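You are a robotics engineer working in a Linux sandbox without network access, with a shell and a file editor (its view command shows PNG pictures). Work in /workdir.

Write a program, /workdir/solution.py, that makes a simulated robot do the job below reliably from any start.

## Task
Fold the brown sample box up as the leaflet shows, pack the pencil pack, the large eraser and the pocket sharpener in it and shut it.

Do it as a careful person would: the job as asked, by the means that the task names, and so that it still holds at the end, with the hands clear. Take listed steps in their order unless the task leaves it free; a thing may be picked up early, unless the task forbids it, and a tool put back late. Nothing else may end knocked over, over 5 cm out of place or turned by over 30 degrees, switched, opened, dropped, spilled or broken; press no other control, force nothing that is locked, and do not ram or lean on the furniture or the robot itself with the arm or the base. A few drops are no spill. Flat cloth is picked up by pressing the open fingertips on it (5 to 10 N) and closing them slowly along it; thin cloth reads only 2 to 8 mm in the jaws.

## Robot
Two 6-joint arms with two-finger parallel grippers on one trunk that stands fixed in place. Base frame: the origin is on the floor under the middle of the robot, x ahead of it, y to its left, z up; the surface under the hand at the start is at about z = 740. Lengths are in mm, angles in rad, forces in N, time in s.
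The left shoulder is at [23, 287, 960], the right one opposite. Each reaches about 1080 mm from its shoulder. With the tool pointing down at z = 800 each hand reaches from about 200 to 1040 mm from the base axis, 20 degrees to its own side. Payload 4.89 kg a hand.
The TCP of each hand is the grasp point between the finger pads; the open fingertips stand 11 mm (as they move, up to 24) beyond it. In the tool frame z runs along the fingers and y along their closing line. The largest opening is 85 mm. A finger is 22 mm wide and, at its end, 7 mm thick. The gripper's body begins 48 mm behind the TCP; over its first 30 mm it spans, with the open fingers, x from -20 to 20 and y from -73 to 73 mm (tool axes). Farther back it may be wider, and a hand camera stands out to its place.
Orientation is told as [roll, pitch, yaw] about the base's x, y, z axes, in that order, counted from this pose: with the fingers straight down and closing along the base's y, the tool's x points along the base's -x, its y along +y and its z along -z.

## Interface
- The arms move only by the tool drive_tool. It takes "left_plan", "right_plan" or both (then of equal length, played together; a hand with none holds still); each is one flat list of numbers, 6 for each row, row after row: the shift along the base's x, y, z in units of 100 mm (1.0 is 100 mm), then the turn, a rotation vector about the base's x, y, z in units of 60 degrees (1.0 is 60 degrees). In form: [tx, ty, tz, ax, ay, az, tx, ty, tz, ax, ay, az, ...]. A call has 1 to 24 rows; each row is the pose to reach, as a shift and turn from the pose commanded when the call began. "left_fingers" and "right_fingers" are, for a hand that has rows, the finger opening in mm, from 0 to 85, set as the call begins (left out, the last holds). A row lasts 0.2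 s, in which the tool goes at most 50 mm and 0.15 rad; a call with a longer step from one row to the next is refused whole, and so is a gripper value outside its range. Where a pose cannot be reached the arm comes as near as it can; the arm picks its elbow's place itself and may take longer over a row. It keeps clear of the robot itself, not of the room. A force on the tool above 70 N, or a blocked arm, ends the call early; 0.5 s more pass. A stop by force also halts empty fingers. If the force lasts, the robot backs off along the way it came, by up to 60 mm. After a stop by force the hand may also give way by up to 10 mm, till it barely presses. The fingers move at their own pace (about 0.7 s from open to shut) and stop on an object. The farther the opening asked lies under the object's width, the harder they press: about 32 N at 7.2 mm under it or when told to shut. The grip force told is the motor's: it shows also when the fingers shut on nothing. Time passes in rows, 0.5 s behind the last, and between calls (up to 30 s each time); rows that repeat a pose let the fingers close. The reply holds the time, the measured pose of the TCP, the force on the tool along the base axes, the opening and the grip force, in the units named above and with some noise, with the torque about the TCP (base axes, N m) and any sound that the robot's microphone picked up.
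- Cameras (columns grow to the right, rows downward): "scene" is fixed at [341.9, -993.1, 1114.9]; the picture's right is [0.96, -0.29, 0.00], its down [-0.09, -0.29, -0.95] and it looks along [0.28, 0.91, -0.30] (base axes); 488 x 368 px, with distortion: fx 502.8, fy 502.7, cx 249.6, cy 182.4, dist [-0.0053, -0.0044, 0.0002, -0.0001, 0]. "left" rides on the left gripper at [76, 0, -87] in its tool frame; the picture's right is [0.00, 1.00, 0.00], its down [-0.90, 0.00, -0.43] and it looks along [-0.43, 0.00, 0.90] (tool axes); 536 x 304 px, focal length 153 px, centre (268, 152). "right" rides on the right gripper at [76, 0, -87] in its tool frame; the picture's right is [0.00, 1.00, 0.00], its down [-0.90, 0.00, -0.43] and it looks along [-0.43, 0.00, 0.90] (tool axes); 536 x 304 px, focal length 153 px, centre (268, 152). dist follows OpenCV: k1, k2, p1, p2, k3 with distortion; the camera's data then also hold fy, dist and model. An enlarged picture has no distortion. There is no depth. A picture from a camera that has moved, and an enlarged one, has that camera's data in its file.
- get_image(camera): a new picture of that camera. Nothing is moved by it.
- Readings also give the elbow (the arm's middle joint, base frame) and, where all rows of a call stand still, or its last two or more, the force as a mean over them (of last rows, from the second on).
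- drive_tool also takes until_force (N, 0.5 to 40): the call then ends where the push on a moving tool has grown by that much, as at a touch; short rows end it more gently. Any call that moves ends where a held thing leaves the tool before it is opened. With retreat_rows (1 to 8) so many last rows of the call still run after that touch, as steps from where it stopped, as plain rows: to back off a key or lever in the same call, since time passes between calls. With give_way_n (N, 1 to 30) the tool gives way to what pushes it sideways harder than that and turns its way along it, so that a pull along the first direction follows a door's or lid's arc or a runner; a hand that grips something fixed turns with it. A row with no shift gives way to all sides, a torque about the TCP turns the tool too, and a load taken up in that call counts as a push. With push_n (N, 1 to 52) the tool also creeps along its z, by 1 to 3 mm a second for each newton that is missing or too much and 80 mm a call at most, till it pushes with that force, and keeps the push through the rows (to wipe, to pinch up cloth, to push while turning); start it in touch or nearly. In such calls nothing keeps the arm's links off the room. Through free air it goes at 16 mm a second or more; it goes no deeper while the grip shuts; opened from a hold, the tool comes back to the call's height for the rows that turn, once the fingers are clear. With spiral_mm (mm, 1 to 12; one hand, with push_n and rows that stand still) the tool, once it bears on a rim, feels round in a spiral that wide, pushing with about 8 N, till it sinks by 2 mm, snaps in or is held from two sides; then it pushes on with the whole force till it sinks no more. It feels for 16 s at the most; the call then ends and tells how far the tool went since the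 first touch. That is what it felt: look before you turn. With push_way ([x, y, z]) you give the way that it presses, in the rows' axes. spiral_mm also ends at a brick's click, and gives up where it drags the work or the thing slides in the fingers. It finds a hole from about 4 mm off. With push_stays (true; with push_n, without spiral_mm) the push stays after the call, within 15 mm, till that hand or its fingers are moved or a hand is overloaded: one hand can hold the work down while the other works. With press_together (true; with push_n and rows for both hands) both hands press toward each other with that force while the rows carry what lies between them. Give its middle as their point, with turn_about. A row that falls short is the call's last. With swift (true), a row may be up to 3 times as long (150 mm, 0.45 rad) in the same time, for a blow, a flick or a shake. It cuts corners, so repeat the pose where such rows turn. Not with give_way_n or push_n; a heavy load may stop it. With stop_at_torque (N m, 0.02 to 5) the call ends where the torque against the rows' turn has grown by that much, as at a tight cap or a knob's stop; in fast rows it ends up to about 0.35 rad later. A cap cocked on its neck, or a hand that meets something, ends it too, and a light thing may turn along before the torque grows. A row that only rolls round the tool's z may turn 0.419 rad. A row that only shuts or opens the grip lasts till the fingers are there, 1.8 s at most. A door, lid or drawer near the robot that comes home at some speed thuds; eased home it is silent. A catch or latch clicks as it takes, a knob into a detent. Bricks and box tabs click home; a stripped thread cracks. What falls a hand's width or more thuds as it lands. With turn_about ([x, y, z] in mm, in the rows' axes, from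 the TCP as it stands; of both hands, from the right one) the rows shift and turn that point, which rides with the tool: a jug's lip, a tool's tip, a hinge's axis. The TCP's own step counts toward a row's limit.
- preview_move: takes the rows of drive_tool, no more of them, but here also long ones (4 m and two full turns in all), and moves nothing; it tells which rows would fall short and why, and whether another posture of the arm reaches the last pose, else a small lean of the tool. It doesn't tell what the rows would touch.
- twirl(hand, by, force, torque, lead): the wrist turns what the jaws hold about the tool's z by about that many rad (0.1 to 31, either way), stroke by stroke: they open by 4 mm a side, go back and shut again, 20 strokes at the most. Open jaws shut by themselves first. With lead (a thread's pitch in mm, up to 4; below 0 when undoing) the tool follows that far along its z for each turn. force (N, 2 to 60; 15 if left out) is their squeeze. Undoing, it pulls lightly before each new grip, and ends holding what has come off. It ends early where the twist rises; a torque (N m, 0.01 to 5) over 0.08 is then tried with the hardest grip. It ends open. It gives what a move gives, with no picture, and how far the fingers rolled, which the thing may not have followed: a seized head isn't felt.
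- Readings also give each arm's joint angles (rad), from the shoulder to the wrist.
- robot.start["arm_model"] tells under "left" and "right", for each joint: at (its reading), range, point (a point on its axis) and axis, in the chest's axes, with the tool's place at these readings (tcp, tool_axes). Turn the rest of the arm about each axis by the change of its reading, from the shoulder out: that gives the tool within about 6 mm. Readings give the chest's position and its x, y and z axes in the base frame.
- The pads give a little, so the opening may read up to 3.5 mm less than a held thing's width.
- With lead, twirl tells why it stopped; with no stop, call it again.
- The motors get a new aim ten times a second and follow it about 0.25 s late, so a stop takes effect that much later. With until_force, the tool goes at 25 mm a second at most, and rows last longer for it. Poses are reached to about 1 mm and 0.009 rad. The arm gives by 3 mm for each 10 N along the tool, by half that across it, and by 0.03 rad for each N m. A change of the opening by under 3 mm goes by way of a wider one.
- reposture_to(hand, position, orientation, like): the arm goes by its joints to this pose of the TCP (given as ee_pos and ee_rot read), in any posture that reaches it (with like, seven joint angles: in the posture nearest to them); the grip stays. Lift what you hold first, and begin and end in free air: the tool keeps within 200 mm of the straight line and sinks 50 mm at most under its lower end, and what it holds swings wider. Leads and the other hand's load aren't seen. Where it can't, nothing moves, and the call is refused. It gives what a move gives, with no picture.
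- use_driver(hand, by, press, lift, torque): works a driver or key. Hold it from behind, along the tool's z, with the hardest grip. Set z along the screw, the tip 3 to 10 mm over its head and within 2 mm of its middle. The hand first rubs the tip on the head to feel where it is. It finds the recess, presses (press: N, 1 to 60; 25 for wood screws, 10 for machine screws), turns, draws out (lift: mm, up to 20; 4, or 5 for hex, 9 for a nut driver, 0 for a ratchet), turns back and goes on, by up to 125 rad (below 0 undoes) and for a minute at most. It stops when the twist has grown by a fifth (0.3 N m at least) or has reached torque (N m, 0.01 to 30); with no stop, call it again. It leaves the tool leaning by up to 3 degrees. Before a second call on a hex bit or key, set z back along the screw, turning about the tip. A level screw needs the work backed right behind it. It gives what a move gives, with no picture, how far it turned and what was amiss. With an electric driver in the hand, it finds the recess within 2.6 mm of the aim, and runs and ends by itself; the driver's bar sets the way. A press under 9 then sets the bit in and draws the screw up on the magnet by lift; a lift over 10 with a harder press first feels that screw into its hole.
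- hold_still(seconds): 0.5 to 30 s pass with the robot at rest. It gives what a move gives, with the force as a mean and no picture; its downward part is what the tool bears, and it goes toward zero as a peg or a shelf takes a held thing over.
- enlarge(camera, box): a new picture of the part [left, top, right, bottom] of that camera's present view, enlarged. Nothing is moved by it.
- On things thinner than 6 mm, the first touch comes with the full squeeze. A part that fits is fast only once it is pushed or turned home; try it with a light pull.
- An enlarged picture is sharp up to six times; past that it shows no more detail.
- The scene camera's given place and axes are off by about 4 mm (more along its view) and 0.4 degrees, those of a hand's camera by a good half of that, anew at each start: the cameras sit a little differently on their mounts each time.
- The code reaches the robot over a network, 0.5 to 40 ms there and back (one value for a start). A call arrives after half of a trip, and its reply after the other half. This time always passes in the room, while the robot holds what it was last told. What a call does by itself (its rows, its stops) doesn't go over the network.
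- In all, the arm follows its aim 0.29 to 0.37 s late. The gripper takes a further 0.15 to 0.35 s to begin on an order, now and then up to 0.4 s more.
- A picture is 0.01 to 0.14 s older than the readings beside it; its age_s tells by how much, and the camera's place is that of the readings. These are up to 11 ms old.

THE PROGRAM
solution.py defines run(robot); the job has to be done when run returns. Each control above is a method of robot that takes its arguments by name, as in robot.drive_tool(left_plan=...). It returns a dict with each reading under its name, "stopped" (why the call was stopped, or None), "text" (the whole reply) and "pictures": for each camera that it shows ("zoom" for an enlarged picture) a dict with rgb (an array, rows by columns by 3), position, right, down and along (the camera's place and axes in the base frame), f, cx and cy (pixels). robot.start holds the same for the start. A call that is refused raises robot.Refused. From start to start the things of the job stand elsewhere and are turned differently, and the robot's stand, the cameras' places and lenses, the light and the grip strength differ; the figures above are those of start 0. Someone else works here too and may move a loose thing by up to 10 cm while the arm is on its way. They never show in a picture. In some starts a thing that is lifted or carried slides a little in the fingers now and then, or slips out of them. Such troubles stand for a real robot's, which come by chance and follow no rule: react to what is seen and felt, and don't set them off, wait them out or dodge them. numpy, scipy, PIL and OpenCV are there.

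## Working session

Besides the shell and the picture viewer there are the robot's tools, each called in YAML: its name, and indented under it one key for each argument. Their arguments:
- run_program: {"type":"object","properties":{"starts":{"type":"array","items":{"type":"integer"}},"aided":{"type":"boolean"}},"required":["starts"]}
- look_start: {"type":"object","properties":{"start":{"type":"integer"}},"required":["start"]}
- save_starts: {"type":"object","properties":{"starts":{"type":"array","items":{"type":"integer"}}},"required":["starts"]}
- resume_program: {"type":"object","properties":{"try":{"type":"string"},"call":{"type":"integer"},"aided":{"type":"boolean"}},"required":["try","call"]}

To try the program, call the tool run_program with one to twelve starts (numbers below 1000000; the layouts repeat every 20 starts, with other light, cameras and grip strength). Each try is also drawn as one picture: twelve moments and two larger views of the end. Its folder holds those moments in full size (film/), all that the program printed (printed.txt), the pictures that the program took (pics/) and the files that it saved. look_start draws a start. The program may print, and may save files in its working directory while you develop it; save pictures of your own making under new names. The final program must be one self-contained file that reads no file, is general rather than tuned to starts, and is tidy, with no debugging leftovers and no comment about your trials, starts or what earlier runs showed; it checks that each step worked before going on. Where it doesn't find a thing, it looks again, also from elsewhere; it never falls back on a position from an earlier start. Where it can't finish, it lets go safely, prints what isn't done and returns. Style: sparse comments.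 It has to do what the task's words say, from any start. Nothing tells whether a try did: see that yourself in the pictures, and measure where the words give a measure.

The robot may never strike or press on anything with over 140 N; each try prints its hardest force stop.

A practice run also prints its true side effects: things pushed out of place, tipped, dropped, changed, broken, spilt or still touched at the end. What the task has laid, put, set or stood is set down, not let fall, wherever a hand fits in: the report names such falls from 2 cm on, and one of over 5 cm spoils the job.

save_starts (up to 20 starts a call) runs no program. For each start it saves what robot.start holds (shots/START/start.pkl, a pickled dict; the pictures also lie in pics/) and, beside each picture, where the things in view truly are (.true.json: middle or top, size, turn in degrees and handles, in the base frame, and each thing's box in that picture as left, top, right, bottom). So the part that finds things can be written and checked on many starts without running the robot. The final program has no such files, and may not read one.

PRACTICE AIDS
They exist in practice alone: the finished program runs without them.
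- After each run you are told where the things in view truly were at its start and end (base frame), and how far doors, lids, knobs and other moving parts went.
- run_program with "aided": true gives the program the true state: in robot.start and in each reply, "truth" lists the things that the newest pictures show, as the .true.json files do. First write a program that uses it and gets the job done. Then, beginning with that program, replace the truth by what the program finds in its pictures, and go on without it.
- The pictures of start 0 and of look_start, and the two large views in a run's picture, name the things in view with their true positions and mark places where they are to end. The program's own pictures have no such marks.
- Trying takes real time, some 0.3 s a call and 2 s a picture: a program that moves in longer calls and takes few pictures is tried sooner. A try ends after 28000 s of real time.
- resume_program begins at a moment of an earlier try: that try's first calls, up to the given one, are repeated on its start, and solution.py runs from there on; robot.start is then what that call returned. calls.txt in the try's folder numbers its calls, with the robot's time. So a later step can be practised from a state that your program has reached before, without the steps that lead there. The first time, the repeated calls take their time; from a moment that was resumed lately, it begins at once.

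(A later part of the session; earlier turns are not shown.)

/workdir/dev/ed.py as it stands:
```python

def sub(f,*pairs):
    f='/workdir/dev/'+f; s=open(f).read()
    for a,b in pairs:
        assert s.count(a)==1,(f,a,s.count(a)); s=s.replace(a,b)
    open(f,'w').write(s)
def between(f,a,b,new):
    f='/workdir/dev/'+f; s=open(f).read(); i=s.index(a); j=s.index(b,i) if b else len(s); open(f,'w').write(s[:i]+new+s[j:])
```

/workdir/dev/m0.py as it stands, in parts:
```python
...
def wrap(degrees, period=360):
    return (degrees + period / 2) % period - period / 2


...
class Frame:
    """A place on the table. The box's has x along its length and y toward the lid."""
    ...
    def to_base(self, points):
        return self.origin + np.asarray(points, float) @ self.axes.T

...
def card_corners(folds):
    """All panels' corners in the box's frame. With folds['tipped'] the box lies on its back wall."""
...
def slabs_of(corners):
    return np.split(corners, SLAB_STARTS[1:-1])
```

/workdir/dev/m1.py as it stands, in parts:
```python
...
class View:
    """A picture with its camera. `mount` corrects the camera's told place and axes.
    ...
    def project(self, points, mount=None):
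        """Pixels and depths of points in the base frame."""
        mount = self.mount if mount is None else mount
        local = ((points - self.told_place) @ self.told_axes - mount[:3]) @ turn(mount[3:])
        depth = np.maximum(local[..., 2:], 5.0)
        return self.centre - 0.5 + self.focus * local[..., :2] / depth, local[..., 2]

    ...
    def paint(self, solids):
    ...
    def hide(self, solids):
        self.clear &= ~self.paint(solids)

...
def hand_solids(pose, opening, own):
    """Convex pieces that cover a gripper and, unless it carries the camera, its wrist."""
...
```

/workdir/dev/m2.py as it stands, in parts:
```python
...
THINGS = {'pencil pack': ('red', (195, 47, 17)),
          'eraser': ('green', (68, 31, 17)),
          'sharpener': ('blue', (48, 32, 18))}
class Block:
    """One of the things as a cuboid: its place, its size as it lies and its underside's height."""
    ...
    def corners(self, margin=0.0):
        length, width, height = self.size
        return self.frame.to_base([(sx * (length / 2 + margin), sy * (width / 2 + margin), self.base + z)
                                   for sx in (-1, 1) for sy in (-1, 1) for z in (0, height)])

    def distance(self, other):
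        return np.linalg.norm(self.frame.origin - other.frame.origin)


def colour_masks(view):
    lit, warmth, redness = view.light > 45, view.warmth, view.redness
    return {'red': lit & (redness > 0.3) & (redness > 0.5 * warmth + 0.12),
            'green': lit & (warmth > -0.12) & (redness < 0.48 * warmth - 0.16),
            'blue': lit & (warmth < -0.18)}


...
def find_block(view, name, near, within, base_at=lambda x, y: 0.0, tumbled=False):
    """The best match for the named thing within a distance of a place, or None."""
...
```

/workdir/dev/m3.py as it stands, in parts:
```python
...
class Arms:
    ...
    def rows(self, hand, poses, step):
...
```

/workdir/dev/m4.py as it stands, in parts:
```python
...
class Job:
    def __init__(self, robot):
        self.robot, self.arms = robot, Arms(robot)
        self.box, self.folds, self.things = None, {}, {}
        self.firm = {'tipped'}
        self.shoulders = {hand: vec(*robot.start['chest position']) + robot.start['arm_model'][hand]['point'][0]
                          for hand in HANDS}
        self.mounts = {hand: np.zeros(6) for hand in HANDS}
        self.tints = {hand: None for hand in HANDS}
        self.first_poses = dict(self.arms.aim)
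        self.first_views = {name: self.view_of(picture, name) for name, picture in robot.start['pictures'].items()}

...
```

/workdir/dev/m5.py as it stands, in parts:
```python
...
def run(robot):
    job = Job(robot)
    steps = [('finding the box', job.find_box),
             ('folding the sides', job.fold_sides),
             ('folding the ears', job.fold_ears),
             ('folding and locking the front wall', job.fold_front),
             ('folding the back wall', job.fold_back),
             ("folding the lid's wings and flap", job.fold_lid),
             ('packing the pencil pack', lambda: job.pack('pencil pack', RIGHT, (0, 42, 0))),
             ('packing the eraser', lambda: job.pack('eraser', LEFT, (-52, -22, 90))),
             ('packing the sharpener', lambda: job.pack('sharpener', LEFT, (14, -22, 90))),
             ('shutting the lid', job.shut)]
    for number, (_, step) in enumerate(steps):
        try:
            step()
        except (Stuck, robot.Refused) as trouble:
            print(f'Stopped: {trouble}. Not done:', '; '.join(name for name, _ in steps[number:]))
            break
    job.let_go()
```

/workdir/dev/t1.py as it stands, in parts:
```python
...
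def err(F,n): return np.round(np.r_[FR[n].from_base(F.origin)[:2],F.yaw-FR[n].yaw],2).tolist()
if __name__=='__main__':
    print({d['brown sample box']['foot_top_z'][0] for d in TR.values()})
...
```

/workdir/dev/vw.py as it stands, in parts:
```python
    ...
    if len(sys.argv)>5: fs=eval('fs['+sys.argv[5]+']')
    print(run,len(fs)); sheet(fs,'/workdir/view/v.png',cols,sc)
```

```bash
cd /workdir; f=runs/044_start5/log.txt; sed -n '/lock_tabs/,/=== step 7/p' $f | grep -v 'press:' | sed 's/<fold_until:[0-9]*//; s/fold_//g' | cut -c1-150 | awk 'NR<50 || /look|seen|===/' 
```

```text
#146 t263 arrive:524<lock_tabs:893  L(84.0,-79.2,67.1)F(-0,-1,-0) r(-25.4,-66.0,3.5)F(-5,1,21) B+0.0,-3.2,-0.3 
#147 t264 lock_tabs:895<front:877  L(84.7,-78.9,56.1)F(-0,-1,0) r(-25.4,-66.0,3.5)F(-3,0,20) B+0.0,-3.2,-0.3 
#157 t275 lock_tabs:904<front:877  l(85.8,-77.6,50.2)F(-1,2,31) R(-26.7,-61.0,7.3)F(0,0,1) B+1.0,-3.2,-0.3 iw=96 wt=83 
#158 t276 lock_tabs:905<front:877  L(85.3,19.3,114.5)F(0,-0,0) B+0.0,-3.2,-0.3 rs=89 
#159 t278 lock_tabs:906<front:877  R(-26.0,-58.3,87.6)F(-0,0,0) B+0.0,-3.2,-0.3 
#160 t281 to_lookout:640<lock_tabs:907  L(1.0,240.9,270.0)F(-0,0,0) B+0.0,-3.2,-0.3 
#161 t285 to_lookout:640<look:646  R(-0.5,-130.3,269.9)F(0,-0,-1) B+0.0,-3.2,-0.3 
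   fit #162 share 1.00 moved 1.0,-3.5,-0.2
   look right B-1.0,+0.2,-0.2 fw=89 iw=96 lfe=90 ls=89 rfe=90 rs=89 wt=83
   seen front [80, 90, 100, 110]
=== step 5 back () call 162
#163 t289 arrive:524<pin:705  L(-0.8,114.9,62.1)F(-0,0,1) B-1.0,+0.2,-0.2 
#164 t292 pin:706<back:927 STOP L(-0.5,114.2,6.2)F(-0,-0,0) B+0.0,+0.3,-0.2 
#168 t296 to_lookout:640<look:646  l(-0.5,114.2,6.0)F(-2,1,28) R(-1.0,-129.9,270.6)F(1,-0,-0) B+0.0,+0.3,-0.2 
   fit #169 share 0.99 moved 0.3,-0.0,0.1
   look right B-0.3,+0.3,-0.3 iw=96 lbe=91 ls=89 rbe=91 rs=89 wt=83
#170 t300 arrive:524<back:931  l(-0.6,114.3,6.0)F(-2,2,27) R(-1.0,-104.0,64.9)F(-0,-0,1) B-0.3,+0.3,-0.3 
#171 t301 back:932  l(-0.5,114.3,6.0)F(-3,-1,28) R(0.8,-94.7,20.8)F(-0,-0,-0) B-0.3,+0.3,-0.3 
#175 t305 swing:921<back:934  l(-0.5,114.4,6.0)F(-2,-0,28) R(0.5,-91.6,32.2)F(-0,-6,1) B-0.3,+0.1,-0.3/4 bw=4 
#176 t307 swing:921<back:934  l(-0.5,114.4,6.0)F(-2,1,27) R(0.6,-87.3,48.7)F(1,-7,0) B-0.3,-0.0,-0.3/10 bw=10 
#177 t308 swing:921<back:934  l(-0.5,114.4,6.1)F(-2,0,27) R(0.3,-79.3,70.4)F(0,-7,2) B-0.4,+0.2,-0.3/18 bw=17 lid=2 
#178 t310 swing:921<back:934  l(-0.5,114.5,6.1)F(-2,1,26) R(0.5,-65.5,95.8)F(1,-4,-0) B-0.6,+0.6,-0.3/28 bw=27 
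#179 t311 swing:921<back:934  l(-0.5,114.4,6.0)F(-1,-0,27) R(0.6,-46.3,118.4)F(0,-5,2) B-0.9,+0.7,-0.3/38 bw=38 
#180 t313 swing:921<back:934  l(-0.5,114.5,6.0)F(-2,-0,27) R(0.4,-23.8,137.3)F(-0,-4,3) B-0.2,+0.2,-0.3/48 bw=48 
#181 t314 swing:921<back:934  l(-0.4,114.5,6.0)F(-1,1,27) R(0.1,1.8,151.7)F(-0,-4,5) B-0.6,+0.3,-0.3/58 bw=58 
#182 t316 swing:921<back:934  l(-0.4,114.5,6.0)F(-2,0,27) R(0.2,30.2,161.6)F(-1,-2,4) B-1.1,-0.2,-0.3/69 bw=69 
#183 t318 swing:921<back:934  l(-0.4,114.5,6.0)F(-1,0,27) R(0.4,59.4,166.5)F(-0,-1,4) B-0.6,-1.5,-0.3/79 bw=79 
#184 t319 swing:921<back:934  l(-0.4,114.5,6.0)F(-1,-0,26) R(0.1,87.9,165.9)F(1,-1,6) B-1.1,-0.3,-0.3/89 bw=89 
#186 t328 swing:921<back:937  l(-0.4,114.5,6.0)F(-1,0,26) R(0.6,54.3,165.6)F(-4,-2,11) B-0.5,+0.7,-0.3/77 bw=77 
#187 t330 swing:921<back:937  l(-0.3,114.5,6.0)F(-1,0,27) R(0.6,18.8,158.0)F(0,-3,9) B-0.9,+1.0,-0.3/65 bw=65 
#188 t331 swing:921<back:937  l(-0.3,114.5,6.0)F(-1,0,26) R(0.5,-13.4,143.2)F(-0,-4,7) B-0.4,+0.6,-0.3/53 bw=52 
#189 t333 swing:921<back:937  l(-0.3,114.5,6.0)F(-1,1,27) R(0.7,-41.8,121.9)F(0,-7,7) B+0.0,+1.1,-0.3/40 bw=40 
#190 t335 swing:921<back:937  l(-0.3,114.5,6.0)F(-1,0,27) R(0.8,-64.9,95.0)F(-0,-9,7) B-0.6,+0.6,-0.3/28 bw=28 
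#191 t337 swing:921<back:937  l(-0.3,114.5,5.8)F(-1,1,27) R(0.8,-80.8,66.6)F(-1,-7,4) B-0.4,+0.8,-0.3/17 bw=16 
#192 t338 swing:921<back:937  l(-0.3,114.5,5.8)F(-1,0,28) R(1.0,-89.9,38.1)F(-1,-10,2) B-0.3,+0.9,-0.3/6 bw=6 
#193 t340 back:938  l(-0.3,114.5,5.8)F(-2,0,27) R(0.4,-112.1,44.9)F(-0,0,1) B-0.3,+1.2,-0.3/10 bw=10 lfe=90 rfe=90 
#194 t344 to_lookout:640<look:646  l(-0.2,114.5,5.8)F(-1,0,26) R(0.5,-128.1,269.0)F(-0,0,1) B-0.3,+1.2,-0.3/10 
   fit #195 share 0.99 moved 0.3,1.1,-0.0 back:9
   look right B-0.6,+0.0,-0.3/10 bw=10 iw=96 lbe=90 ls=89 rbe=90 rs=89 wt=83
#196 t347 unpin:722<back:942  L(-1.0,112.4,34.9)F(-0,0,0) B-0.6,-0.8,-0.3 bw=11 lid=-0 
#197 t348 lift:553<unpin:723  L(-0.4,112.8,111.9)F(-0,0,-0) B-0.6,-0.8,-0.3 
#198 t350 to_lookout:640<look:646  L(0.1,240.2,271.1)F(-0,0,-0) B-0.6,-0.8,-0.3 
   fit #199 share 0.95 moved -1.3,-0.7,-0.1 back:11
   look left B+0.7,-0.1,-0.2 fw=89 iw=96 lfe=90 ls=89 rfe=90 rs=89 wt=83
=== step 6 lid () call 199
#200 t352 park:634<lid:948  L(-41.4,379.9,272.5)F(0,-1,-0) B+0.7,-0.1,-0.2 
#201 t355 arrive:524<pin:705  R(0.7,191.8,59.3)F(0,-1,0) B+0.7,-0.1,-0.2 
#202 t358 pin:706<lid:949 STOP R(0.3,192.8,5.4)F(1,-0,2) B+0.6,+0.2,-0.2/12 
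#207 t364 to_lookout:640<look:646  L(-2.9,331.3,271.4)F(1,-0,0) r(0.2,192.9,4.4)F(-2,0,35) B+0.6,+0.2,-0.2/12 
   look left B+0.2,-0.5,-0.3/12 bw=12 iw=96 lbe=90 ls=89 rbe=90 rs=89 wt=83
#221 t392 to_lookout:640<look:646  L(-1.9,331.1,269.2)F(0,0,-1) r(-0.8,192.3,4.4)F(-2,-2,35) B-0.7,-0.5,-0.3/12 
   look left B+0.4,-0.6,-0.2/12 bw=12 iw=96 lbe=90 ls=89 rbe=90 rlw=88 rs=89 wt=83
   seen ('wing', 1) [90]
#237 t421 to_lookout:640<look:646  L(-1.5,329.8,269.8)F(0,-0,-0) r(1.5,192.4,4.4)F(1,0,34) B+1.1,-0.6,-0.2/12 
   look left B+0.0,-0.4,-0.2/12 bw=12 iw=96 lbe=90 llw=90 ls=89 rbe=90 rlw=88 rs=89 wt=83
   seen ('wing', -1) [90, 100, 110]
#251 t448 to_lookout:640<look:646  L(1.2,329.9,270.4)F(1,-0,0) r(0.1,191.9,4.4)F(0,-1,34) B+0.0,-0.9,-0.2/12 
   look left B+0.1,+0.8,-0.1/12 bw=12 iw=96 lbe=90 llw=90 ls=89 lf=56 rbe=90 rlw=88 rs=89 wt=83
   seen flap [50, 60]
#255 t456 to_lookout:640<lid:964  R(0.1,-129.3,269.5)F(-0,-1,1) B+0.1,+0.5,-0.1 
#256 t457 to_lookout:640<look:646  L(1.7,241.6,269.0)F(-1,0,-0) B+0.1,+0.5,-0.1 
   look left B+0.7,-0.1,+0.0 bw=12 fw=89 iw=96 lfe=90 llw=90 ls=89 lf=56 rfe=90 rlw=88 wt=83
=== step 7 pack ('pencil pack',) call 257
```

```bash
cd /workdir; f=runs/044_start5/log.txt; sed -n '/=== step 7/,$p' $f | cut -c1-150 | head -75
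```

```text
=== step 7 pack ('pencil pack',) call 257
#258 t459 park:634<pack:1081  L(-36.9,380.9,271.5)F(0,1,0) B+0.7,-0.1,+0.0 
#259 t462 arrive:524<pick:1022  R(91.3,-356.5,134.4)F(0,-0,0) B+0.7,-0.1,+0.0 
   block pencil pack right ('91.9,-355.2', 130, (195, 47, 17), 0) err 0.5,-1.0,8.0 0
#261 t463 arrive:524<pick:1027  R(92.0,-354.6,124.7)F(1,-1,0)w60.8 B+0.7,-0.1,+0.0 
#262 t466 pick:1028<carry:1048  R(92.0,-353.7,70.5)F(0,1,0)w60.8 B+0.7,-0.1,+0.0 
   block pencil pack right ('92.3,-355.0', 130, (195, 47, 17), 0) err 0.6,-0.6,8.0 0
#264 t470 pick:1034<carry:1048  R(90.9,-354.6,0.3)F(-0,0,-0)w60.8 B+0.7,-0.1,+0.0 
#265 t472 pick:1036<carry:1048  R(90.9,-354.8,0.3)F(-1,0,1)w46.2 B+0.7,-0.1,+0.0 
#266 t474 pick:1037<carry:1048  R(91.1,-355.7,14.1)F(1,-1,-1)w46.2 B+0.7,-0.1,+0.0 
#267 t475 carry:1063<pack:1083  R(92.1,-355.7,68.1)F(-0,-0,-1)w46.2 B+0.7,-0.1,+0.0 
#268 t480 carry:1063<pack:1083  R(-0.3,42.7,68.9)F(0,0,0)w46.2 B+0.7,-0.1,+0.0 
#269 t482 carry:1063<pack:1083  R(0.6,41.7,45.2)F(-0,0,-1)w46.2 B+0.7,-0.1,+0.0 
   block pencil pack right ('2.0,42.7', -1, (195, 47, 17), 45) err -0.8,-0.8,53.0 -1
#271 t483 carry:1071<pack:1083  R(-1.4,41.7,40.4)F(-0,1,-0)w46.2 B+0.7,-0.1,+0.0 
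#272 t486 carry:1072<pack:1083 STOP R(-2.7,41.7,3.4)F(0,2,1)w46.2 B+0.7,-0.1,+0.0 
#273 t488 carry:1073<pack:1083  R(-2.8,41.7,3.4)F(1,0,0)w57.7 B+0.7,-0.1,+0.0 
#274 t489 pack:1085  R(-2.4,41.5,43.0)F(1,-0,-0)w57.7 B+0.7,-0.1,+0.0 
#275 t490 lift:553<pack:1086  R(-2.2,40.9,135.4)F(0,1,0)w57.7 B+0.7,-0.1,+0.0 
#276 t492 pack:1087  R(-2.1,41.2,135.6)F(1,1,-0) B+0.7,-0.1,+0.0 
   block pencil pack right ('-2.5,41.0', -2, (195, 47, 17), 3) err -0.3,0.7,11.0 0
#278 t494 to_lookout:640<look:646  R(0.8,-129.9,270.3)F(0,0,-0) B+0.7,-0.1,+0.0 
   fit #279 share 1.00 moved 1.4,-0.5,0.0 back:12 wing1:89 wing-1:91 flap:55
   look right B-0.7,+0.3,-0.0 fw=89 iw=96 lfe=90 llw=90 ls=89 lf=56 rfe=90 rlw=88 rs=89 wt=83
=== step 8 pack ('eraser',) call 279
#280 t498 park:634<pack:1081  R(-39.9,-331.0,270.7)F(-0,-0,1) B-0.7,+0.3,-0.0 
#281 t501 arrive:524<pick:1022  L(82.4,403.8,135.1)F(-1,-1,0) B-0.7,+0.3,-0.0 
   block eraser left ('76.5,403.5', 5, (68, 31, 17), 0) err 0.9,0.7,8.0 0
#283 t502 arrive:524<pick:1027  L(77.1,401.9,126.0)F(0,1,-1)w44.8 B-0.7,+0.3,-0.0 
#284 t505 pick:1028<carry:1048  L(76.7,403.2,71.6)F(-1,0,1)w44.8 B-0.7,+0.3,-0.0 
   block eraser left None [676.0, 293.0, 748.0]
#286 t509 pick:1034<carry:1048  L(76.4,404.3,1.8)F(0,-0,0)w44.8 B-0.7,+0.3,-0.0 
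#287 t511 pick:1036<carry:1048  L(76.5,404.3,1.9)F(-1,0,0)w31.3 B-0.7,+0.3,-0.0 
#288 t512 pick:1037<carry:1048  L(76.4,403.4,16.2)F(1,0,-1)w31.3 B-0.7,+0.3,-0.0 
#289 t514 carry:1063<pack:1083  L(77.5,404.5,95.8)F(0,0,-1)w31.3 B-0.7,+0.3,-0.0 
#290 t520 carry:1063<pack:1083  L(-50.7,-21.2,95.5)F(0,1,-1)w31.0 B-0.7,+0.3,-0.0 
#291 t521 carry:1063<pack:1083  L(-52.4,-22.3,46.7)F(-0,-0,-0)w31.0 B-0.7,+0.3,-0.0 
   block eraser left None [531.0, -130.0, 793.0]
#293 t522 carry:1071<pack:1083  L(-52.5,-21.7,42.2)F(1,1,-1)w31.0 B-0.7,+0.3,-0.0 
#294 t525 carry:1072<pack:1083 STOP L(-50.7,-22.2,4.9)F(-0,1,0)w31.0 B-0.7,+0.3,-0.0 
#295 t527 carry:1073<pack:1083  L(-50.7,-22.3,4.9)F(-1,0,0)w41.2 B-0.7,+0.3,-0.0 
#296 t528 pack:1085  L(-52.1,-21.8,46.3)F(0,0,-1)w41.2 B-0.7,+0.3,-0.0 
#297 t530 lift:553<pack:1086  L(-50.2,-21.0,134.1)F(-1,-1,0)w41.2 B-0.7,+0.3,-0.0 
#298 t532 pack:1087  L(-50.3,-21.0,134.5)F(1,0,0) B-0.7,+0.3,-0.0 
   block eraser left ('-170.4,-1.7', -64, (68, 31, 17), 0) err 75.3,95.4,11.0 -28
#300 t535 to_lookout:640<look:646  L(-1.4,238.9,270.8)F(0,-0,-0) B-0.7,+0.3,-0.0 
   fit #301 share 0.93 moved -1.3,0.3,-0.0 back:11 wing1:89 wing-1:91 flap:58
   look left B+0.6,+0.0,+0.0 bw=12 fw=89 iw=96 lbe=90 lfe=90 llw=90 lf=56 rbe=89 rlw=88 wt=83
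#302 t539 arrive:524<pick:1022  L(-178.4,14.9,134.3)F(-0,-0,0) B+0.6,+0.0,+0.0 
   block eraser left None [533.0, -130.0, 751.0]
   block eraser left ('160.9,191.5', 57, (68, 31, 17), 0) err -292.9,69.6,11.0 31
#305 t543 arrive:524<pick:1022  L(161.0,193.5,135.0)F(-0,0,-1) B+0.6,+0.0,+0.0 
   block eraser left None [533.0, -130.0, 751.0]
   block eraser left None [533.0, -130.0, 751.0]
#308 t544 park:634<search:985  R(-39.7,-331.0,270.6)F(0,-0,-0) B+0.6,+0.0,+0.0 
#309 t546 to_lookout:640<search:986  L(-0.2,239.8,269.9)F(0,-1,-0) B+0.6,+0.0,+0.0 
   block eraser left None [533.0, -130.0, 751.0]
#311 t548 park:634<search:985  R(-40.4,-329.8,269.9)F(0,-0,0) B+0.6,+0.0,+0.0 
#312 t549 to_lookout:640<search:986  L(-60.8,329.1,301.9)F(0,0,0) B+0.6,+0.0,+0.0 
   block eraser left None [533.0, -130.0, 751.0]
#314 t551 park:634<search:985  L(-39.9,381.7,271.2)F(1,-1,-0) B+0.6,+0.0,+0.0 
#315 t553 to_lookout:640<search:986  R(2.1,-130.9,269.7)F(1,1,0) B+0.6,+0.0,+0.0 
   block eraser right ('-49.5,-20.7', 89, (68, 31, 17), 3) err -3.1,0.2,11.0 -1
#317 t555 park:634<search:989  R(-42.3,-328.7,269.6)F(-0,0,0) B+0.6,+0.0,+0.0 
#318 t559 arrive:524<pick:1022  L(-50.8,-21.4,134.0)F(0,-0,0) B+0.6,+0.0,+0.0 
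   block eraser left ('-164.4,5.0', -70, (68, 31, 17), 0) err 69.7,95.6,11.0 -22
#320 t561 arrive:524<pick:1027  L(-173.5,25.2,124.4)F(-0,1,-1)w44.9 B+0.6,+0.0,+0.0 
#321 t564 pick:1028<carry:1048  L(-171.1,22.9,69.5)F(0,-0,0)w44.9 B+0.6,+0.0,+0.0 
   block eraser left None [533.0, -130.0, 751.0]
#323 t567 pick:1034<carry:1048  L(-172.1,22.9,2.1)F(0,-0,-1)w44.9 B+0.6,+0.0,+0.0 
#324 t570 pick:1036<carry:1048  L(-172.0,22.6,1.9)F(0,0,-0) B+0.6,+0.0,+0.0 
#325 t571 pick:1037<carry:1048  L(-172.0,22.7,16.2)F(-0,-0,0) B+0.6,+0.0,+0.0 
#326 t572 pick:1040<carry:1048  L(-172.1,22.6,3.1)F(0,0,0) B+0.6,+0.0,+0.0 
#327 t574 pick:1041<carry:1048  L(-172.1,22.6,3.2)F(-1,-0,-0)w44.9 B+0.6,+0.0,+0.0 
#328 t577 pick:1042<carry:1048  L(-170.9,23.1,136.2)F(1,0,-0)w44.9 B+0.6,+0.0,+0.0 
```

```bash
cd /workdir; cat > dev/lv.py <<'E'
"""lv.py run call1 call2 ... : looks with colour masks"""
import sys,glob,pickle
exec(''.join(open(f'/workdir/dev/m{i}.py').read() for i in range(6)))
def load(run): return pickle.load(open(glob.glob(f'/workdir/runs/{run}*/looks.pkl')[0],'rb'))
def mkview(L):
    v=View(L['pic'],L['camera'],L['mount'],L['tint'])
    for h,(p,o) in L['poses'].items(): v.hide(hand_solids(p,o,h==L['camera']))
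    return v
if __name__=='__main__':
    LL={L['call']:L for L in load(sys.argv[1])}; rows=[]
    for c in sys.argv[2:]:
        L=LL[int(c)]; v=mkview(L); im=np.array(L['pic']['rgb'],np.uint8); m=colour_masks(v); o=np.zeros_like(im)
        o[v.card]=(130,90,40); o[m['red']]=(255,0,0); o[m['green']]=(0,255,0); o[m['blue']]=(0,80,255); o[~v.clear]=o[~v.clear]//2+50
        r=np.hstack([im,o]); s=1000/r.shape[1]; r=cv2.resize(r,None,fx=s,fy=s,interpolation=cv2.INTER_AREA); cv2.putText(r,c,(5,20),0,0.6,(255,255,0),2); rows.append(r)
    cv2.imwrite('/workdir/view/v.png',np.vstack(rows)[...,::-1])
E
python3 dev/lv.py 044 285 292 299 310
```

```text
(no output)
```

View /workdir/view/v.png

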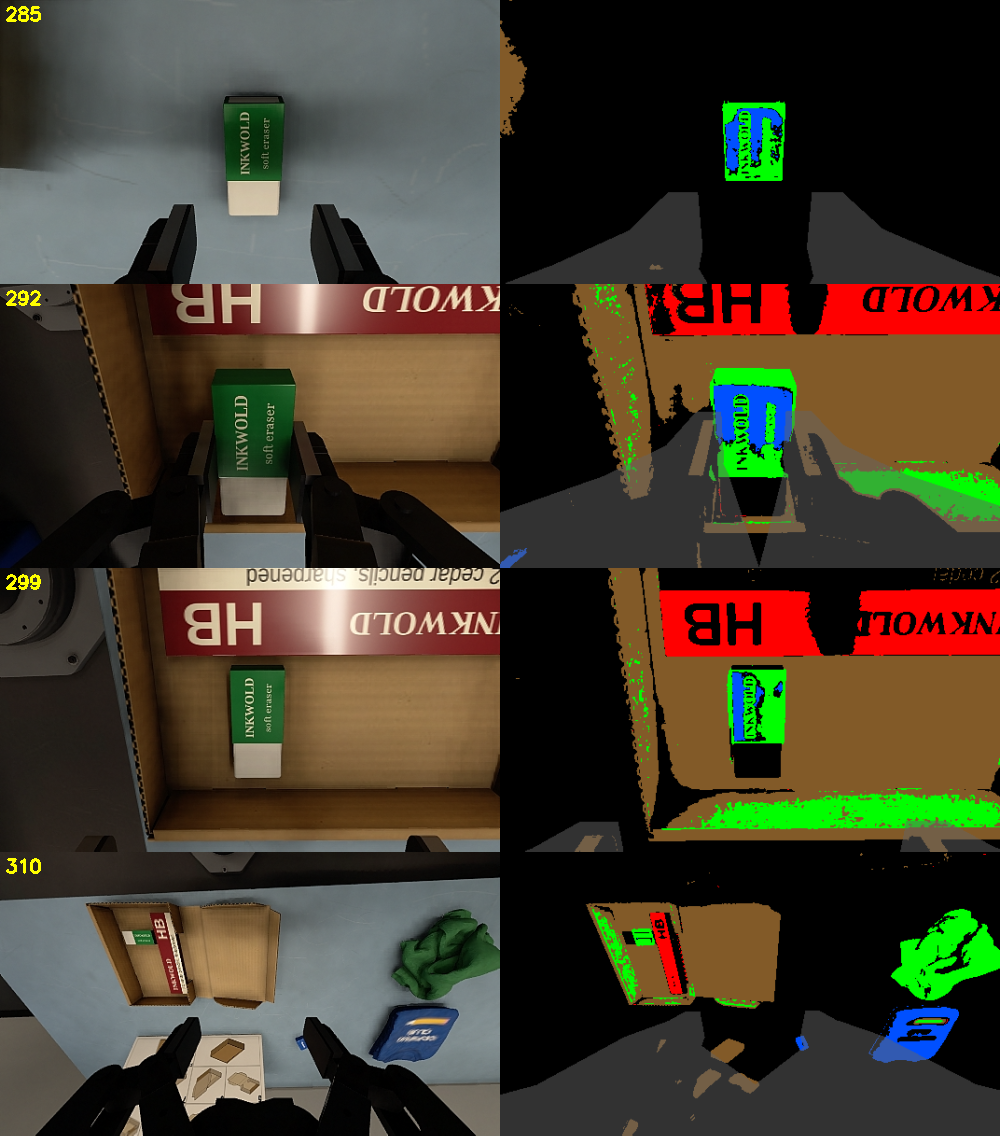

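```bash
cd /workdir; cat > dev/t6.py <<'E'
import sys; sys.path.insert(0,'/workdir/dev')
from lv import *
import json
S={k:[] for k in ('card','pencil pack','eraser','sharpener','table')}
def tr(T,n):
    t=[t for t in T or [] if t['name'].endswith(n)]
    return t and t[0]
rng=np.random.default_rng(0)
def add(v,T,F=None,folds=None):
    bl={}
    for n in THINGS:
        t=tr(T,n)
        if t: bl[n]=Block(*t['centre'][:2],t['yaw'],THINGS[n][1],t['centre'][2]-740-THINGS[n][1][2]/2)
    for n,b in bl.items():
        m=cv2.erode((v.paint([b.corners(-2)])&v.clear).astype(np.uint8),np.ones((3,3)))>0
        x=np.c_[v.warmth[m],v.redness[m],v.light[m]]
        if len(x): S[n].append(x[rng.integers(0,len(x),150)])
    if F:
        m=v.paint(slabs_of(F.to_base(card_corners(folds))))&v.clear&~v.paint([b.corners(3) for b in bl.values()])
        m=cv2.erode(m.astype(np.uint8),np.ones((7,7)))>0
        x=np.c_[v.warmth[m],v.redness[m],v.light[m]]
        if len(x): S['card'].append(x[rng.integers(0,len(x),300)])
for f in sorted(glob.glob('/workdir/runs/04[0-9]*/looks.pkl')):
    for L in pickle.load(open(f,'rb')):
        if L['tint'] is None or L['camera']=='scene' or not L['truth']: continue
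        add(mkview(L),L['truth'],Frame(*L['box']),L['folds'])
for n in range(20):
    st=pickle.load(open(f'/workdir/shots/{n}/start.pkl','rb'))
    for cam in ('left','right'):
        T=json.load(open(glob.glob(f'/workdir/shots/{n}/pics/*{cam}.true.json')[0])); T=T if isinstance(T,list) else T.get('things',T)
        v=View(st['pictures'][cam],cam); add(v,T)
        if n<20 and cam=='left': print(n,np.round(v.tint,2),end='; ')
im=np.full((700,1000,3),255,np.uint8)
P=lambda w,r:(int(450+w*220),int(350-r*170))
for g in np.arange(-2,2.6,0.5):
    cv2.line(im,P(g,-3),P(g,3),(220,220,220)); cv2.line(im,P(-3,g),P(3,g),(220,220,220)); cv2.putText(im,f'{g}',P(g,-1.9),0,0.4,(0,0,0)); cv2.putText(im,f'{g}',P(-2,g),0,0.4,(0,0,0))
for k,c in (('card',(200,150,60)),('pencil pack',(255,0,0)),('eraser',(0,170,0)),('sharpener',(0,0,255))):
    for w,r,l in np.vstack(S[k]):
        if l>45:
            x,y=P(w,r)
            if 0<=x<1000 and 0<=y<700: im[y,x]=c
cv2.imwrite('/workdir/view/v.png',im[...,::-1])
E
python3 dev/t6.py
```

```text
0 [0.01 0.01]; 1 [-0.05 -0.07]; 2 [0.06 0.01]; 3 [ 0.01 -0.  ]; 4 [-0.16 -0.08]; 5 [-0.12 -0.1 ]; 6 [-0.03 -0.06]; 7 [-0.1  -0.09]; 8 [-0.01 -0.04]; 9 [-0.01 -0.06]; 10 [0.03 0.01]; 11 [-0.   -0.01]; 12 [-0.21 -0.13]; 13 [-0.11 -0.08]; 14 [-0.17 -0.09]; 15 [-0.08 -0.06]; 16 [-0.14 -0.09]; 17 [-0.12 -0.1 ]; 18 [-0.15 -0.08]; 19 [-0.02 -0.04]; 
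```

View /workdir/view/v.png

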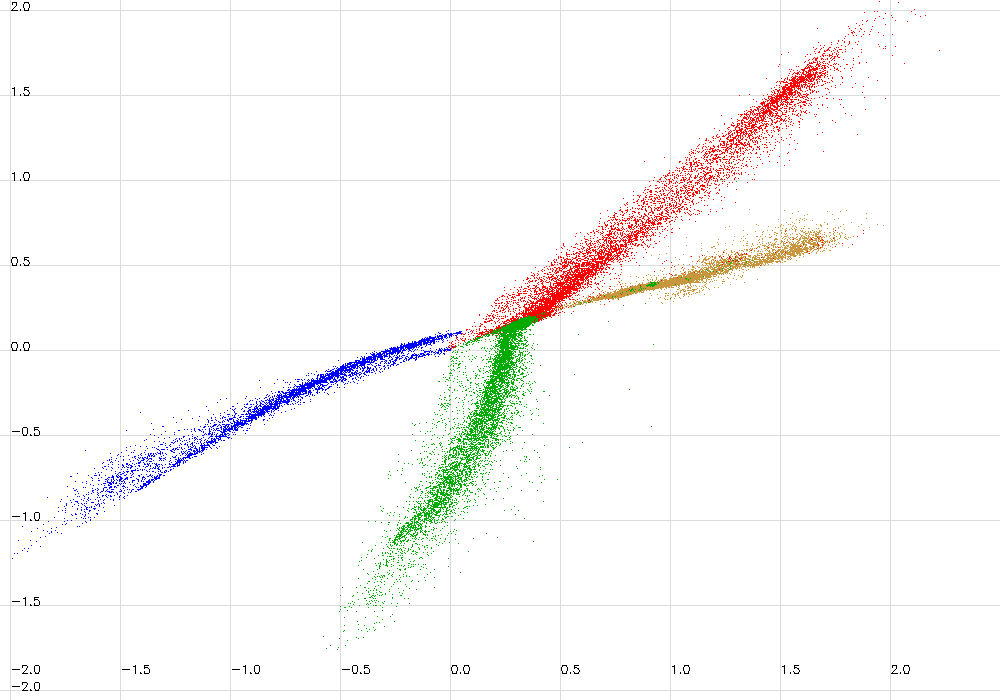

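```bash
cd /workdir/dev; python3 - <<'E'
from ed import sub
sub('m2.py',("""lit & (warmth > -0.12) & (redness < 0.48 * warmth - 0.16),
            'blue': lit & (warmth < -0.18)}""","""lit & (redness < np.minimum(0, 1.3 * warmth - 0.15)),
            'blue': lit & (warmth < -0.18) & (redness > 0.9 * warmth)}"""))
E
cat > t7.py <<'E'
"""items in all saved looks: found / missed / false"""
import sys; sys.path.insert(0,'/workdir/dev')
from lv import *
from multiprocessing import Pool
def one(f):
    out=[]
    for L in pickle.load(open(f,'rb')):
        if L['tint'] is None or not L['truth']: continue
        v=mkview(L); J=Job.__new__(Job); J.box=Frame(*L['box']); J.folds={'back':0,**L['folds']}
        for n in THINGS:
            t=[t for t in L['truth'] if t['name'].endswith(n)]
            b=find_block(v,n,J.box.origin,850,J.base_at,True)
            if t:
                t=t[0]; tb=Block(*t['centre'][:2],t['yaw'],THINGS[n][1],t['centre'][2]-740-THINGS[n][1][2]/2)
                px=v.project(tb.corners())[0]; vis=(v.paint([tb.corners()])&v.clear).sum()/cv2.contourArea(cv2.convexHull(px.astype(np.float32)))
                if tb.base>8: continue
                if b is None: out.append((f[14:24],L['call'],L['where'][:8],n,'miss' if vis>0.75 else 'hid',round(vis,2)))
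                else:
                    e=b.distance(tb); out.append((f[14:24],L['call'],L['where'][:8],n,'ok' if e<6 and b.size==tb.size else 'off' if e<25 else 'FALSE',round(e,1),round(wrap(b.frame.yaw-t['yaw'],180)),b.size==tb.size,round(vis,2)))
            elif b: out.append((f[14:24],L['call'],L['where'][:8],n,'nottruth',np.round(b.frame.origin[:2]).tolist()))
    return out
if __name__=='__main__':
    R=sum(Pool(4).map(one,sorted(sum((glob.glob(f'/workdir/runs/{p}*/looks.pkl') for p in sys.argv[1:]),[]))),[])
    from collections import Counter
    print(Counter((r[3],r[4]) for r in R))
    for r in [r for r in R if r[4] not in('ok','hid')][:30]: print(*r)
E
time python3 t7.py 043 044
```

```text
Counter({('sharpener', 'hid'): 80, ('pencil pack', 'hid'): 67, ('eraser', 'hid'): 59, ('eraser', 'ok'): 25, ('pencil pack', 'off'): 14, ('pencil pack', 'ok'): 13, ('eraser', 'off'): 9, ('sharpener', 'off'): 7, ('sharpener', 'ok'): 6, ('sharpener', 'FALSE'): 1, ('sharpener', 'miss'): 1, ('eraser', 'miss'): 1})
043_start4 5 calibrat sharpener off 8.5 5 True 1.11
043_start4 6 calibrat sharpener FALSE 1022.0 -29 True 0.12
043_start4 14 look:647 eraser off 5.2 -4 False 0.99
043_start5 2 calibrat pencil pack off 7.8 -1 True 1.05
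043_start5 3 calibrat eraser off 6.5 -4 True 1.09
043_start5 3 calibrat sharpener off 7.4 13 True 1.11
043_start6 2 calibrat sharpener off 6.5 -1 False 1.13
043_start6 3 calibrat sharpener miss 1.1
043_start6 6 calibrat pencil pack off 6.0 0 True 0.92
043_start7 4 calibrat eraser off 7.8 0 True 1.08
043_start7 4 calibrat sharpener off 7.3 -6 False 1.12
044_start5 279 look:647 pencil pack off 12.7 -1 False 1.03
044_start5 279 look:647 eraser miss 1.04
044_start5 292 carry:10 pencil pack off 13.8 0 False 0.36
044_start5 301 look:647 pencil pack off 4.2 0 False 1.02
044_start5 303 spot:978 pencil pack off 15.6 2 False 0.47
044_start5 304 search:9 pencil pack off 11.1 0 True 1.02
044_start5 304 search:9 eraser off 9.1 4 True 0.73
044_start5 307 search:9 eraser off 6.3 -2 True 1.04
044_start5 310 search:9 pencil pack off 4.4 0 False 1.05
044_start5 310 search:9 sharpener off 10.0 -5 False 0.43
044_start5 313 search:9 pencil pack off 9.4 0 False 1.06
044_start5 313 search:9 eraser off 7.7 0 True 1.15
044_start5 316 search:9 pencil pack off 11.4 0 False 1.06
044_start5 316 search:9 sharpener off 9.0 -2 True 1.1
044_start5 319 spot:978 pencil pack off 10.0 0 True 0.86
044_start5 330 spot:978 eraser off 6.1 12 True 0.67
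044_start5 331 search:9 pencil pack off 8.6 0 True 1.03
044_start5 331 search:9 eraser off 8.8 5 True 0.76
044_start5 334 search:9 eraser off 6.6 -1 True 1.04
real	0m17.082s
user	0m19.564s
sys	0m0.440s
```

```bash
cd /workdir; tail -2 runs/044_start5/calls.txt | cut -c1-150; dev/B 044_start5 8
```

```text
346 600.4 s enlarge
347 601.8 s drive_tool
/workdir/runs/044_start5 call 279
```

resume_program:
  try: "044_start5"
  call: 279
  aided: true

```text
start 5: the program ran to its end; ended at 643 s after 83 calls; force stops 0; side effects: none; picture: runs/045_start5/film.png
truly, at the start (base frame, mm): brown sample box middle [582.0, -106.0, 741.0], turned -2.0 degrees; pencil pack middle [663.0, -465.0, 748.0], turned 130.0 degrees; brown sample box inside top [582.0, -104.0, 743.0], turned -2.0 degrees; large eraser middle [676.0, 293.0, 748.0], turned -175.0 degrees; pocket sharpener middle [885.0, 298.0, 749.0], turned 27.0 degrees; brown sample box lid flap middle [592.0, 196.0, 741.0], turned to 0.0 degrees (shut 90.0, open 0.0); brown sample box lid middle [588.0, 100.0, 741.0], turned to 0.0 degrees (shut 90.0, open 0.0); brown sample box right lid wing middle [716.0, 99.0, 741.0], turned to 0.0 degrees (shut 90.0, open 0.0); brown sample box back wall middle [585.0, 0.0, 741.0], turned to -0.0 degrees (shut 90.0, open 0.0); brown sample box left lid wing middle [461.0, 108.0, 741.0], turned to 0.0 degrees (shut 90.0, open 0.0); brown sample box inner wall middle [576.0, -266.0, 741.0], turned to -0.0 degrees (shut 90.0, open 0.0); brown sample box right back ear middle [723.0, -5.0, 741.0], turned to 0.0 degrees (shut 90.0, open 0.0); brown sample box right front ear middle [716.0, -218.0, 741.0], turned to -0.0 degrees (shut 90.0, open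 0.0); brown sample box wall top middle [577.0, -239.0, 741.0], turned to -0.0 degrees (shut 90.0, open 0.0); brown sample box front wall middle [578.0, -211.0, 741.0], turned to -0.0 degrees (shut 90.0, open 0.0); brown sample box right side middle [720.0, -110.0, 741.0], turned to 0.0 degrees (shut 90.0, open 0.0)
truly, at the end (base frame, mm): brown sample box middle [583.0, -108.0, 741.0], turned -2.0 degrees; pencil pack middle [582.0, -66.0, 751.0], turned 178.0 degrees; brown sample box inside top [584.0, -107.0, 743.0], turned -2.0 degrees; large eraser middle [533.0, -128.0, 751.0], turned 88.0 degrees; pocket sharpener middle [595.0, -136.0, 752.0], turned -93.0 degrees; brown sample box wall top middle [581.0, -187.0, 790.0], turned to 84.9 degrees (shut 90.0, open 0.0); brown sample box lid flap middle [581.0, -179.0, 770.0], turned to 86.7 degrees (shut 90.0, open 0.0); brown sample box front wall middle [581.0, -190.0, 766.0], turned to 89.5 degrees (shut 90.0, open 0.0); brown sample box inner wall middle [581.0, -183.0, 767.0], turned to 95.3 degrees (shut 90.0, open 0.0); brown sample box lid middle [584.0, -102.0, 790.0], turned to 91.9 degrees (shut 90.0, open 0.0); brown sample box left front ear middle [496.0, -184.0, 766.0], turned to 89.6 degrees (shut 90.0, open 0.0); brown sample box right front ear middle [666.0, -190.0, 766.0], turned to 89.6 degrees (shut 90.0, open 0.0); brown sample box back wall middle [586.0, -26.0, 766.0], turned to 88.0 degrees (shut 90.0, open 0.0); brown sample box left lid wing middle [474.0, -101.0, 771.0], turned to 89.8 degrees (shut 90.0, open 0.0); brown sample box right lid wing middle [694.0, -109.0, 771.0], turned to 88.1 degrees (shut 90.0, open 0.0); brown sample box left side middle [469.0, -105.0, 766.0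], turned to 89.2 degrees (shut 90.0, open 0.0)
truly, parts that move: brown sample box lid flap turns from 90 (shut) to 0 (open) degrees: 0 at the start, 0 to 100.8 on the way, 86.7 at the end; brown sample box lid turns from 90 (shut) to 0 (open) degrees: 0 at the start, -0.5 to 91.9 on the way, 91.9 at the end; brown sample box right lid wing turns from 90 (shut) to 0 (open) degrees: 0 at the start, 0 to 150.3 on the way, 88.1 at the end; brown sample box back wall turns from 90 (shut) to 0 (open) degrees: -0 at the start, -0.5 to 90.5 on the way, 88 at the end; brown sample box left lid wing turns from 90 (shut) to 0 (open) degrees: 0 at the start, 0 to 152.9 on the way, 89.8 at the end; brown sample box inner wall turns from 90 (shut) to 0 (open) degrees: -0 at the start, -0.9 to 125.4 on the way, 95.3 at the end; brown sample box right back ear turns from 90 (shut) to 0 (open) degrees: 0 at the start, 0 to 90.7 on the way, 89.4 at the end; brown sample box right front ear turns from 90 (shut) to 0 (open) degrees: -0 at the start, -0 to 91.3 on the way, 89.6 at the end
```

```bash
cd /workdir; dev/B final; cp solution.py dev/sol_v1.py; f=runs/045_start5/log.txt; sed -n '/=== step 10/,$p' $f | sed 's/ B[-+][0-9.,+-]*//' | cut -c1-150; grep block $f
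```

```text
=== step 10 shut () call 324
#325 t577 shut:1111  L(0.8,241.2,270.0)F(-0,-1,0) R(-40.3,-330.5,273.5)F(-0,-0,1) 
#326 t580 arrive:524<pin:705  R(0.1,-76.3,115.2)F(-0,-0,-0) 
#327 t581 arrive:524<pin:705  R(-0.1,-75.4,114.2)F(-0,0,-0) 
#328 t584 pin:706<shut:1112 STOP R(-0.1,-74.1,55.5)F(0,-0,4) 
#329 t585 press:540<pin:709  R(0.1,-74.0,54.2)F(-3,1,13) 
#330 t586 press:540<pin:709  R(0.2,-74.0,53.9)F(-3,-2,15) 
#331 t587 to_lookout:640<look:646  L(-0.0,240.5,270.4)F(-1,1,-0) r(0.2,-73.9,53.9)F(-2,-1,16) 
   fit #332 share 0.91 moved 0.1,0.3,-0.0 back:11 wing1:89 wing-1:91 flap:58
   look left bw=12 fw=90 iw=95 lbe=90 lfe=90 ls=89 lf=56 rbe=89 rfe=90 rs=89 wt=84
#333 t592 arrive:524<shut:1116  L(-1.7,306.1,19.8)F(-0,-1,0) r(0.2,-74.2,53.9)F(0,-1,16) 
#334 t597 shut:1117  L(-0.9,156.4,169.9)F(-0,0,0) r(0.2,-74.1,53.9)F(-0,-1,16) lid=5 
#335 t598 shut:1120  L(-0.2,123.2,163.3)F(-0,1,0) r(0.2,-74.1,53.9)F(0,-1,16) lid=6 
#336 t600 shut:1120  L(-0.7,95.1,145.7)F(-0,0,1) r(0.2,-74.1,53.9)F(1,-1,16) bw=84 
#337 t601 shut:1120  L(0.5,78.3,135.2)F(1,1,-0) r(0.2,-74.1,53.9)F(0,-0,16) bw=90 lid=9 
#338 t602 shut:1120  L(0.7,66.2,121.4)F(1,2,2) r(0.2,-74.1,53.9)F(-0,-1,16) lid=19 
#339 t604 shut:1120  L(0.5,56.9,107.3)F(0,2,2) r(0.2,-74.1,53.9)F(-0,-1,15) lid=30 
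#340 t605 shut:1120  L(0.0,51.3,91.9)F(0,1,4) r(0.2,-74.1,53.9)F(-0,-1,16) lid=43 
#341 t606 shut:1120  L(0.8,53.4,79.7)F(1,1,3) r(0.2,-74.1,53.9)F(0,-0,16) lid=52 
#342 t607 shut:1120  L(0.6,55.1,69.8)F(-0,1,4) r(0.2,-74.1,53.9)F(0,-1,16) lid=62 
#343 t611 shut:1124  l(0.5,55.0,69.3)F(-0,-1,3) R(0.1,-112.8,82.7)F(0,0,-0) 
#344 t614 shut:1125  l(0.5,55.7,69.8)F(-0,2,5) R(0.7,-81.8,56.0)F(0,-2,-0) lf=95 
#345 t615 shut:1127  L(0.7,54.5,68.6)F(-2,6,10) r(0.4,-81.9,55.5)F(-0,-4,0) lid=64 lf=97 
#346 t616 shut:1127  L(0.8,52.8,64.5)F(-0,3,10) lid=70 lf=101 
#347 t617 shut:1127  L(0.4,52.0,60.3)F(-1,4,9) r(0.6,-81.9,56.0)F(0,-4,-0) lid=76 lf=99 
#348 t618 shut:1127  L(0.9,52.2,58.4)F(-1,3,11) r(0.4,-82.1,55.7)F(-0,-4,-1) bw=89 lid=80 lf=97 
#349 t620 shut:1128  l(0.6,52.0,55.9)F(-1,2,6) R(0.0,-120.5,75.8)F(0,0,-0) lid=84 lf=94 
#350 t621 shut:1129  L(0.8,51.0,51.1)F(0,0,6) lid=90 lf=90 
#351 t622 shut:1131  l(0.8,51.1,50.9)F(0,1,5) R(0.4,-74.1,80.0)F(0,0,-1) 
#352 t625 shut:1132 STOP R(0.3,-74.3,51.6)F(0,0,2) lf=87 
#353 t626 press:540<shut:1133  R(0.3,-74.2,51.4)F(-2,-0,7) 
#354 t627 press:540<shut:1133  R(0.3,-74.2,51.2)F(-4,-1,15) lid=91 
#355 t628 press:540<shut:1133  R(0.3,-73.9,51.1)F(-2,-1,20) 
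#356 t629 press:540<shut:1133  R(0.4,-73.4,50.7)F(-3,-1,26) 
#357 t631 lift:553<shut:1134  L(1.8,49.6,106.9)F(0,0,-0) r(0.5,-73.4,50.7)F(-3,-1,26) 
#359 t637 lift:553<unpin:723  R(-1.4,-74.5,106.0)F(-1,1,0) bw=88 
#360 t640 to_lookout:640<shut:1137  R(0.6,-129.3,271.6)F(-1,-0,1) 
#361 t644 to_lookout:640<look:646  L(0.8,239.8,270.4)F(0,-0,0) 
   fit #362 share 0.80 moved 0.5,-0.2,-0.1 back:89 wing1:89 wing-1:91 flap:90 lid:90
   look left bw=88 fw=90 iw=95 lfe=90 llw=90 ls=89 lid=92 lf=87 rfe=90 rlw=88 wt=85
   seen lid [90, 100, 110]
END bw=88 fw=90 iw=95 lfe=90 llw=90 ls=89 lid=92 lf=87 rfe=90 rlw=88 wt=85
   block eraser left ('76.6,403.4', 5, (68, 31, 17), 0) err 0.9,0.8,8.0 0
   block eraser left ('75.9,403.5', 5, (68, 31, 17), 0) err 1.5,0.7,8.0 0
   block eraser left ('-51.9,-22.9', 90, (68, 31, 17), 45) err -0.6,-0.0,53.0 -2
   block eraser left ('-52.0,-21.9', 86, (68, 31, 17), 3) err 0.6,-1.1,11.0 2
   block sharpener left ('287.5,417.7', 28, (48, 32, 18), 0) err -0.5,0.1,9.0 -2
   block sharpener left ('288.0,417.6', 28, (48, 32, 18), 0) err -0.9,0.4,9.0 -0
   block sharpener left ('8.6,-17.3', -15, (48, 32, 18), 45) err 5.5,-2.6,53.0 -78
   block sharpener left ('12.6,-27.9', 87, (48, 32, 18), 3) err 0.7,0.1,12.0 0
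```

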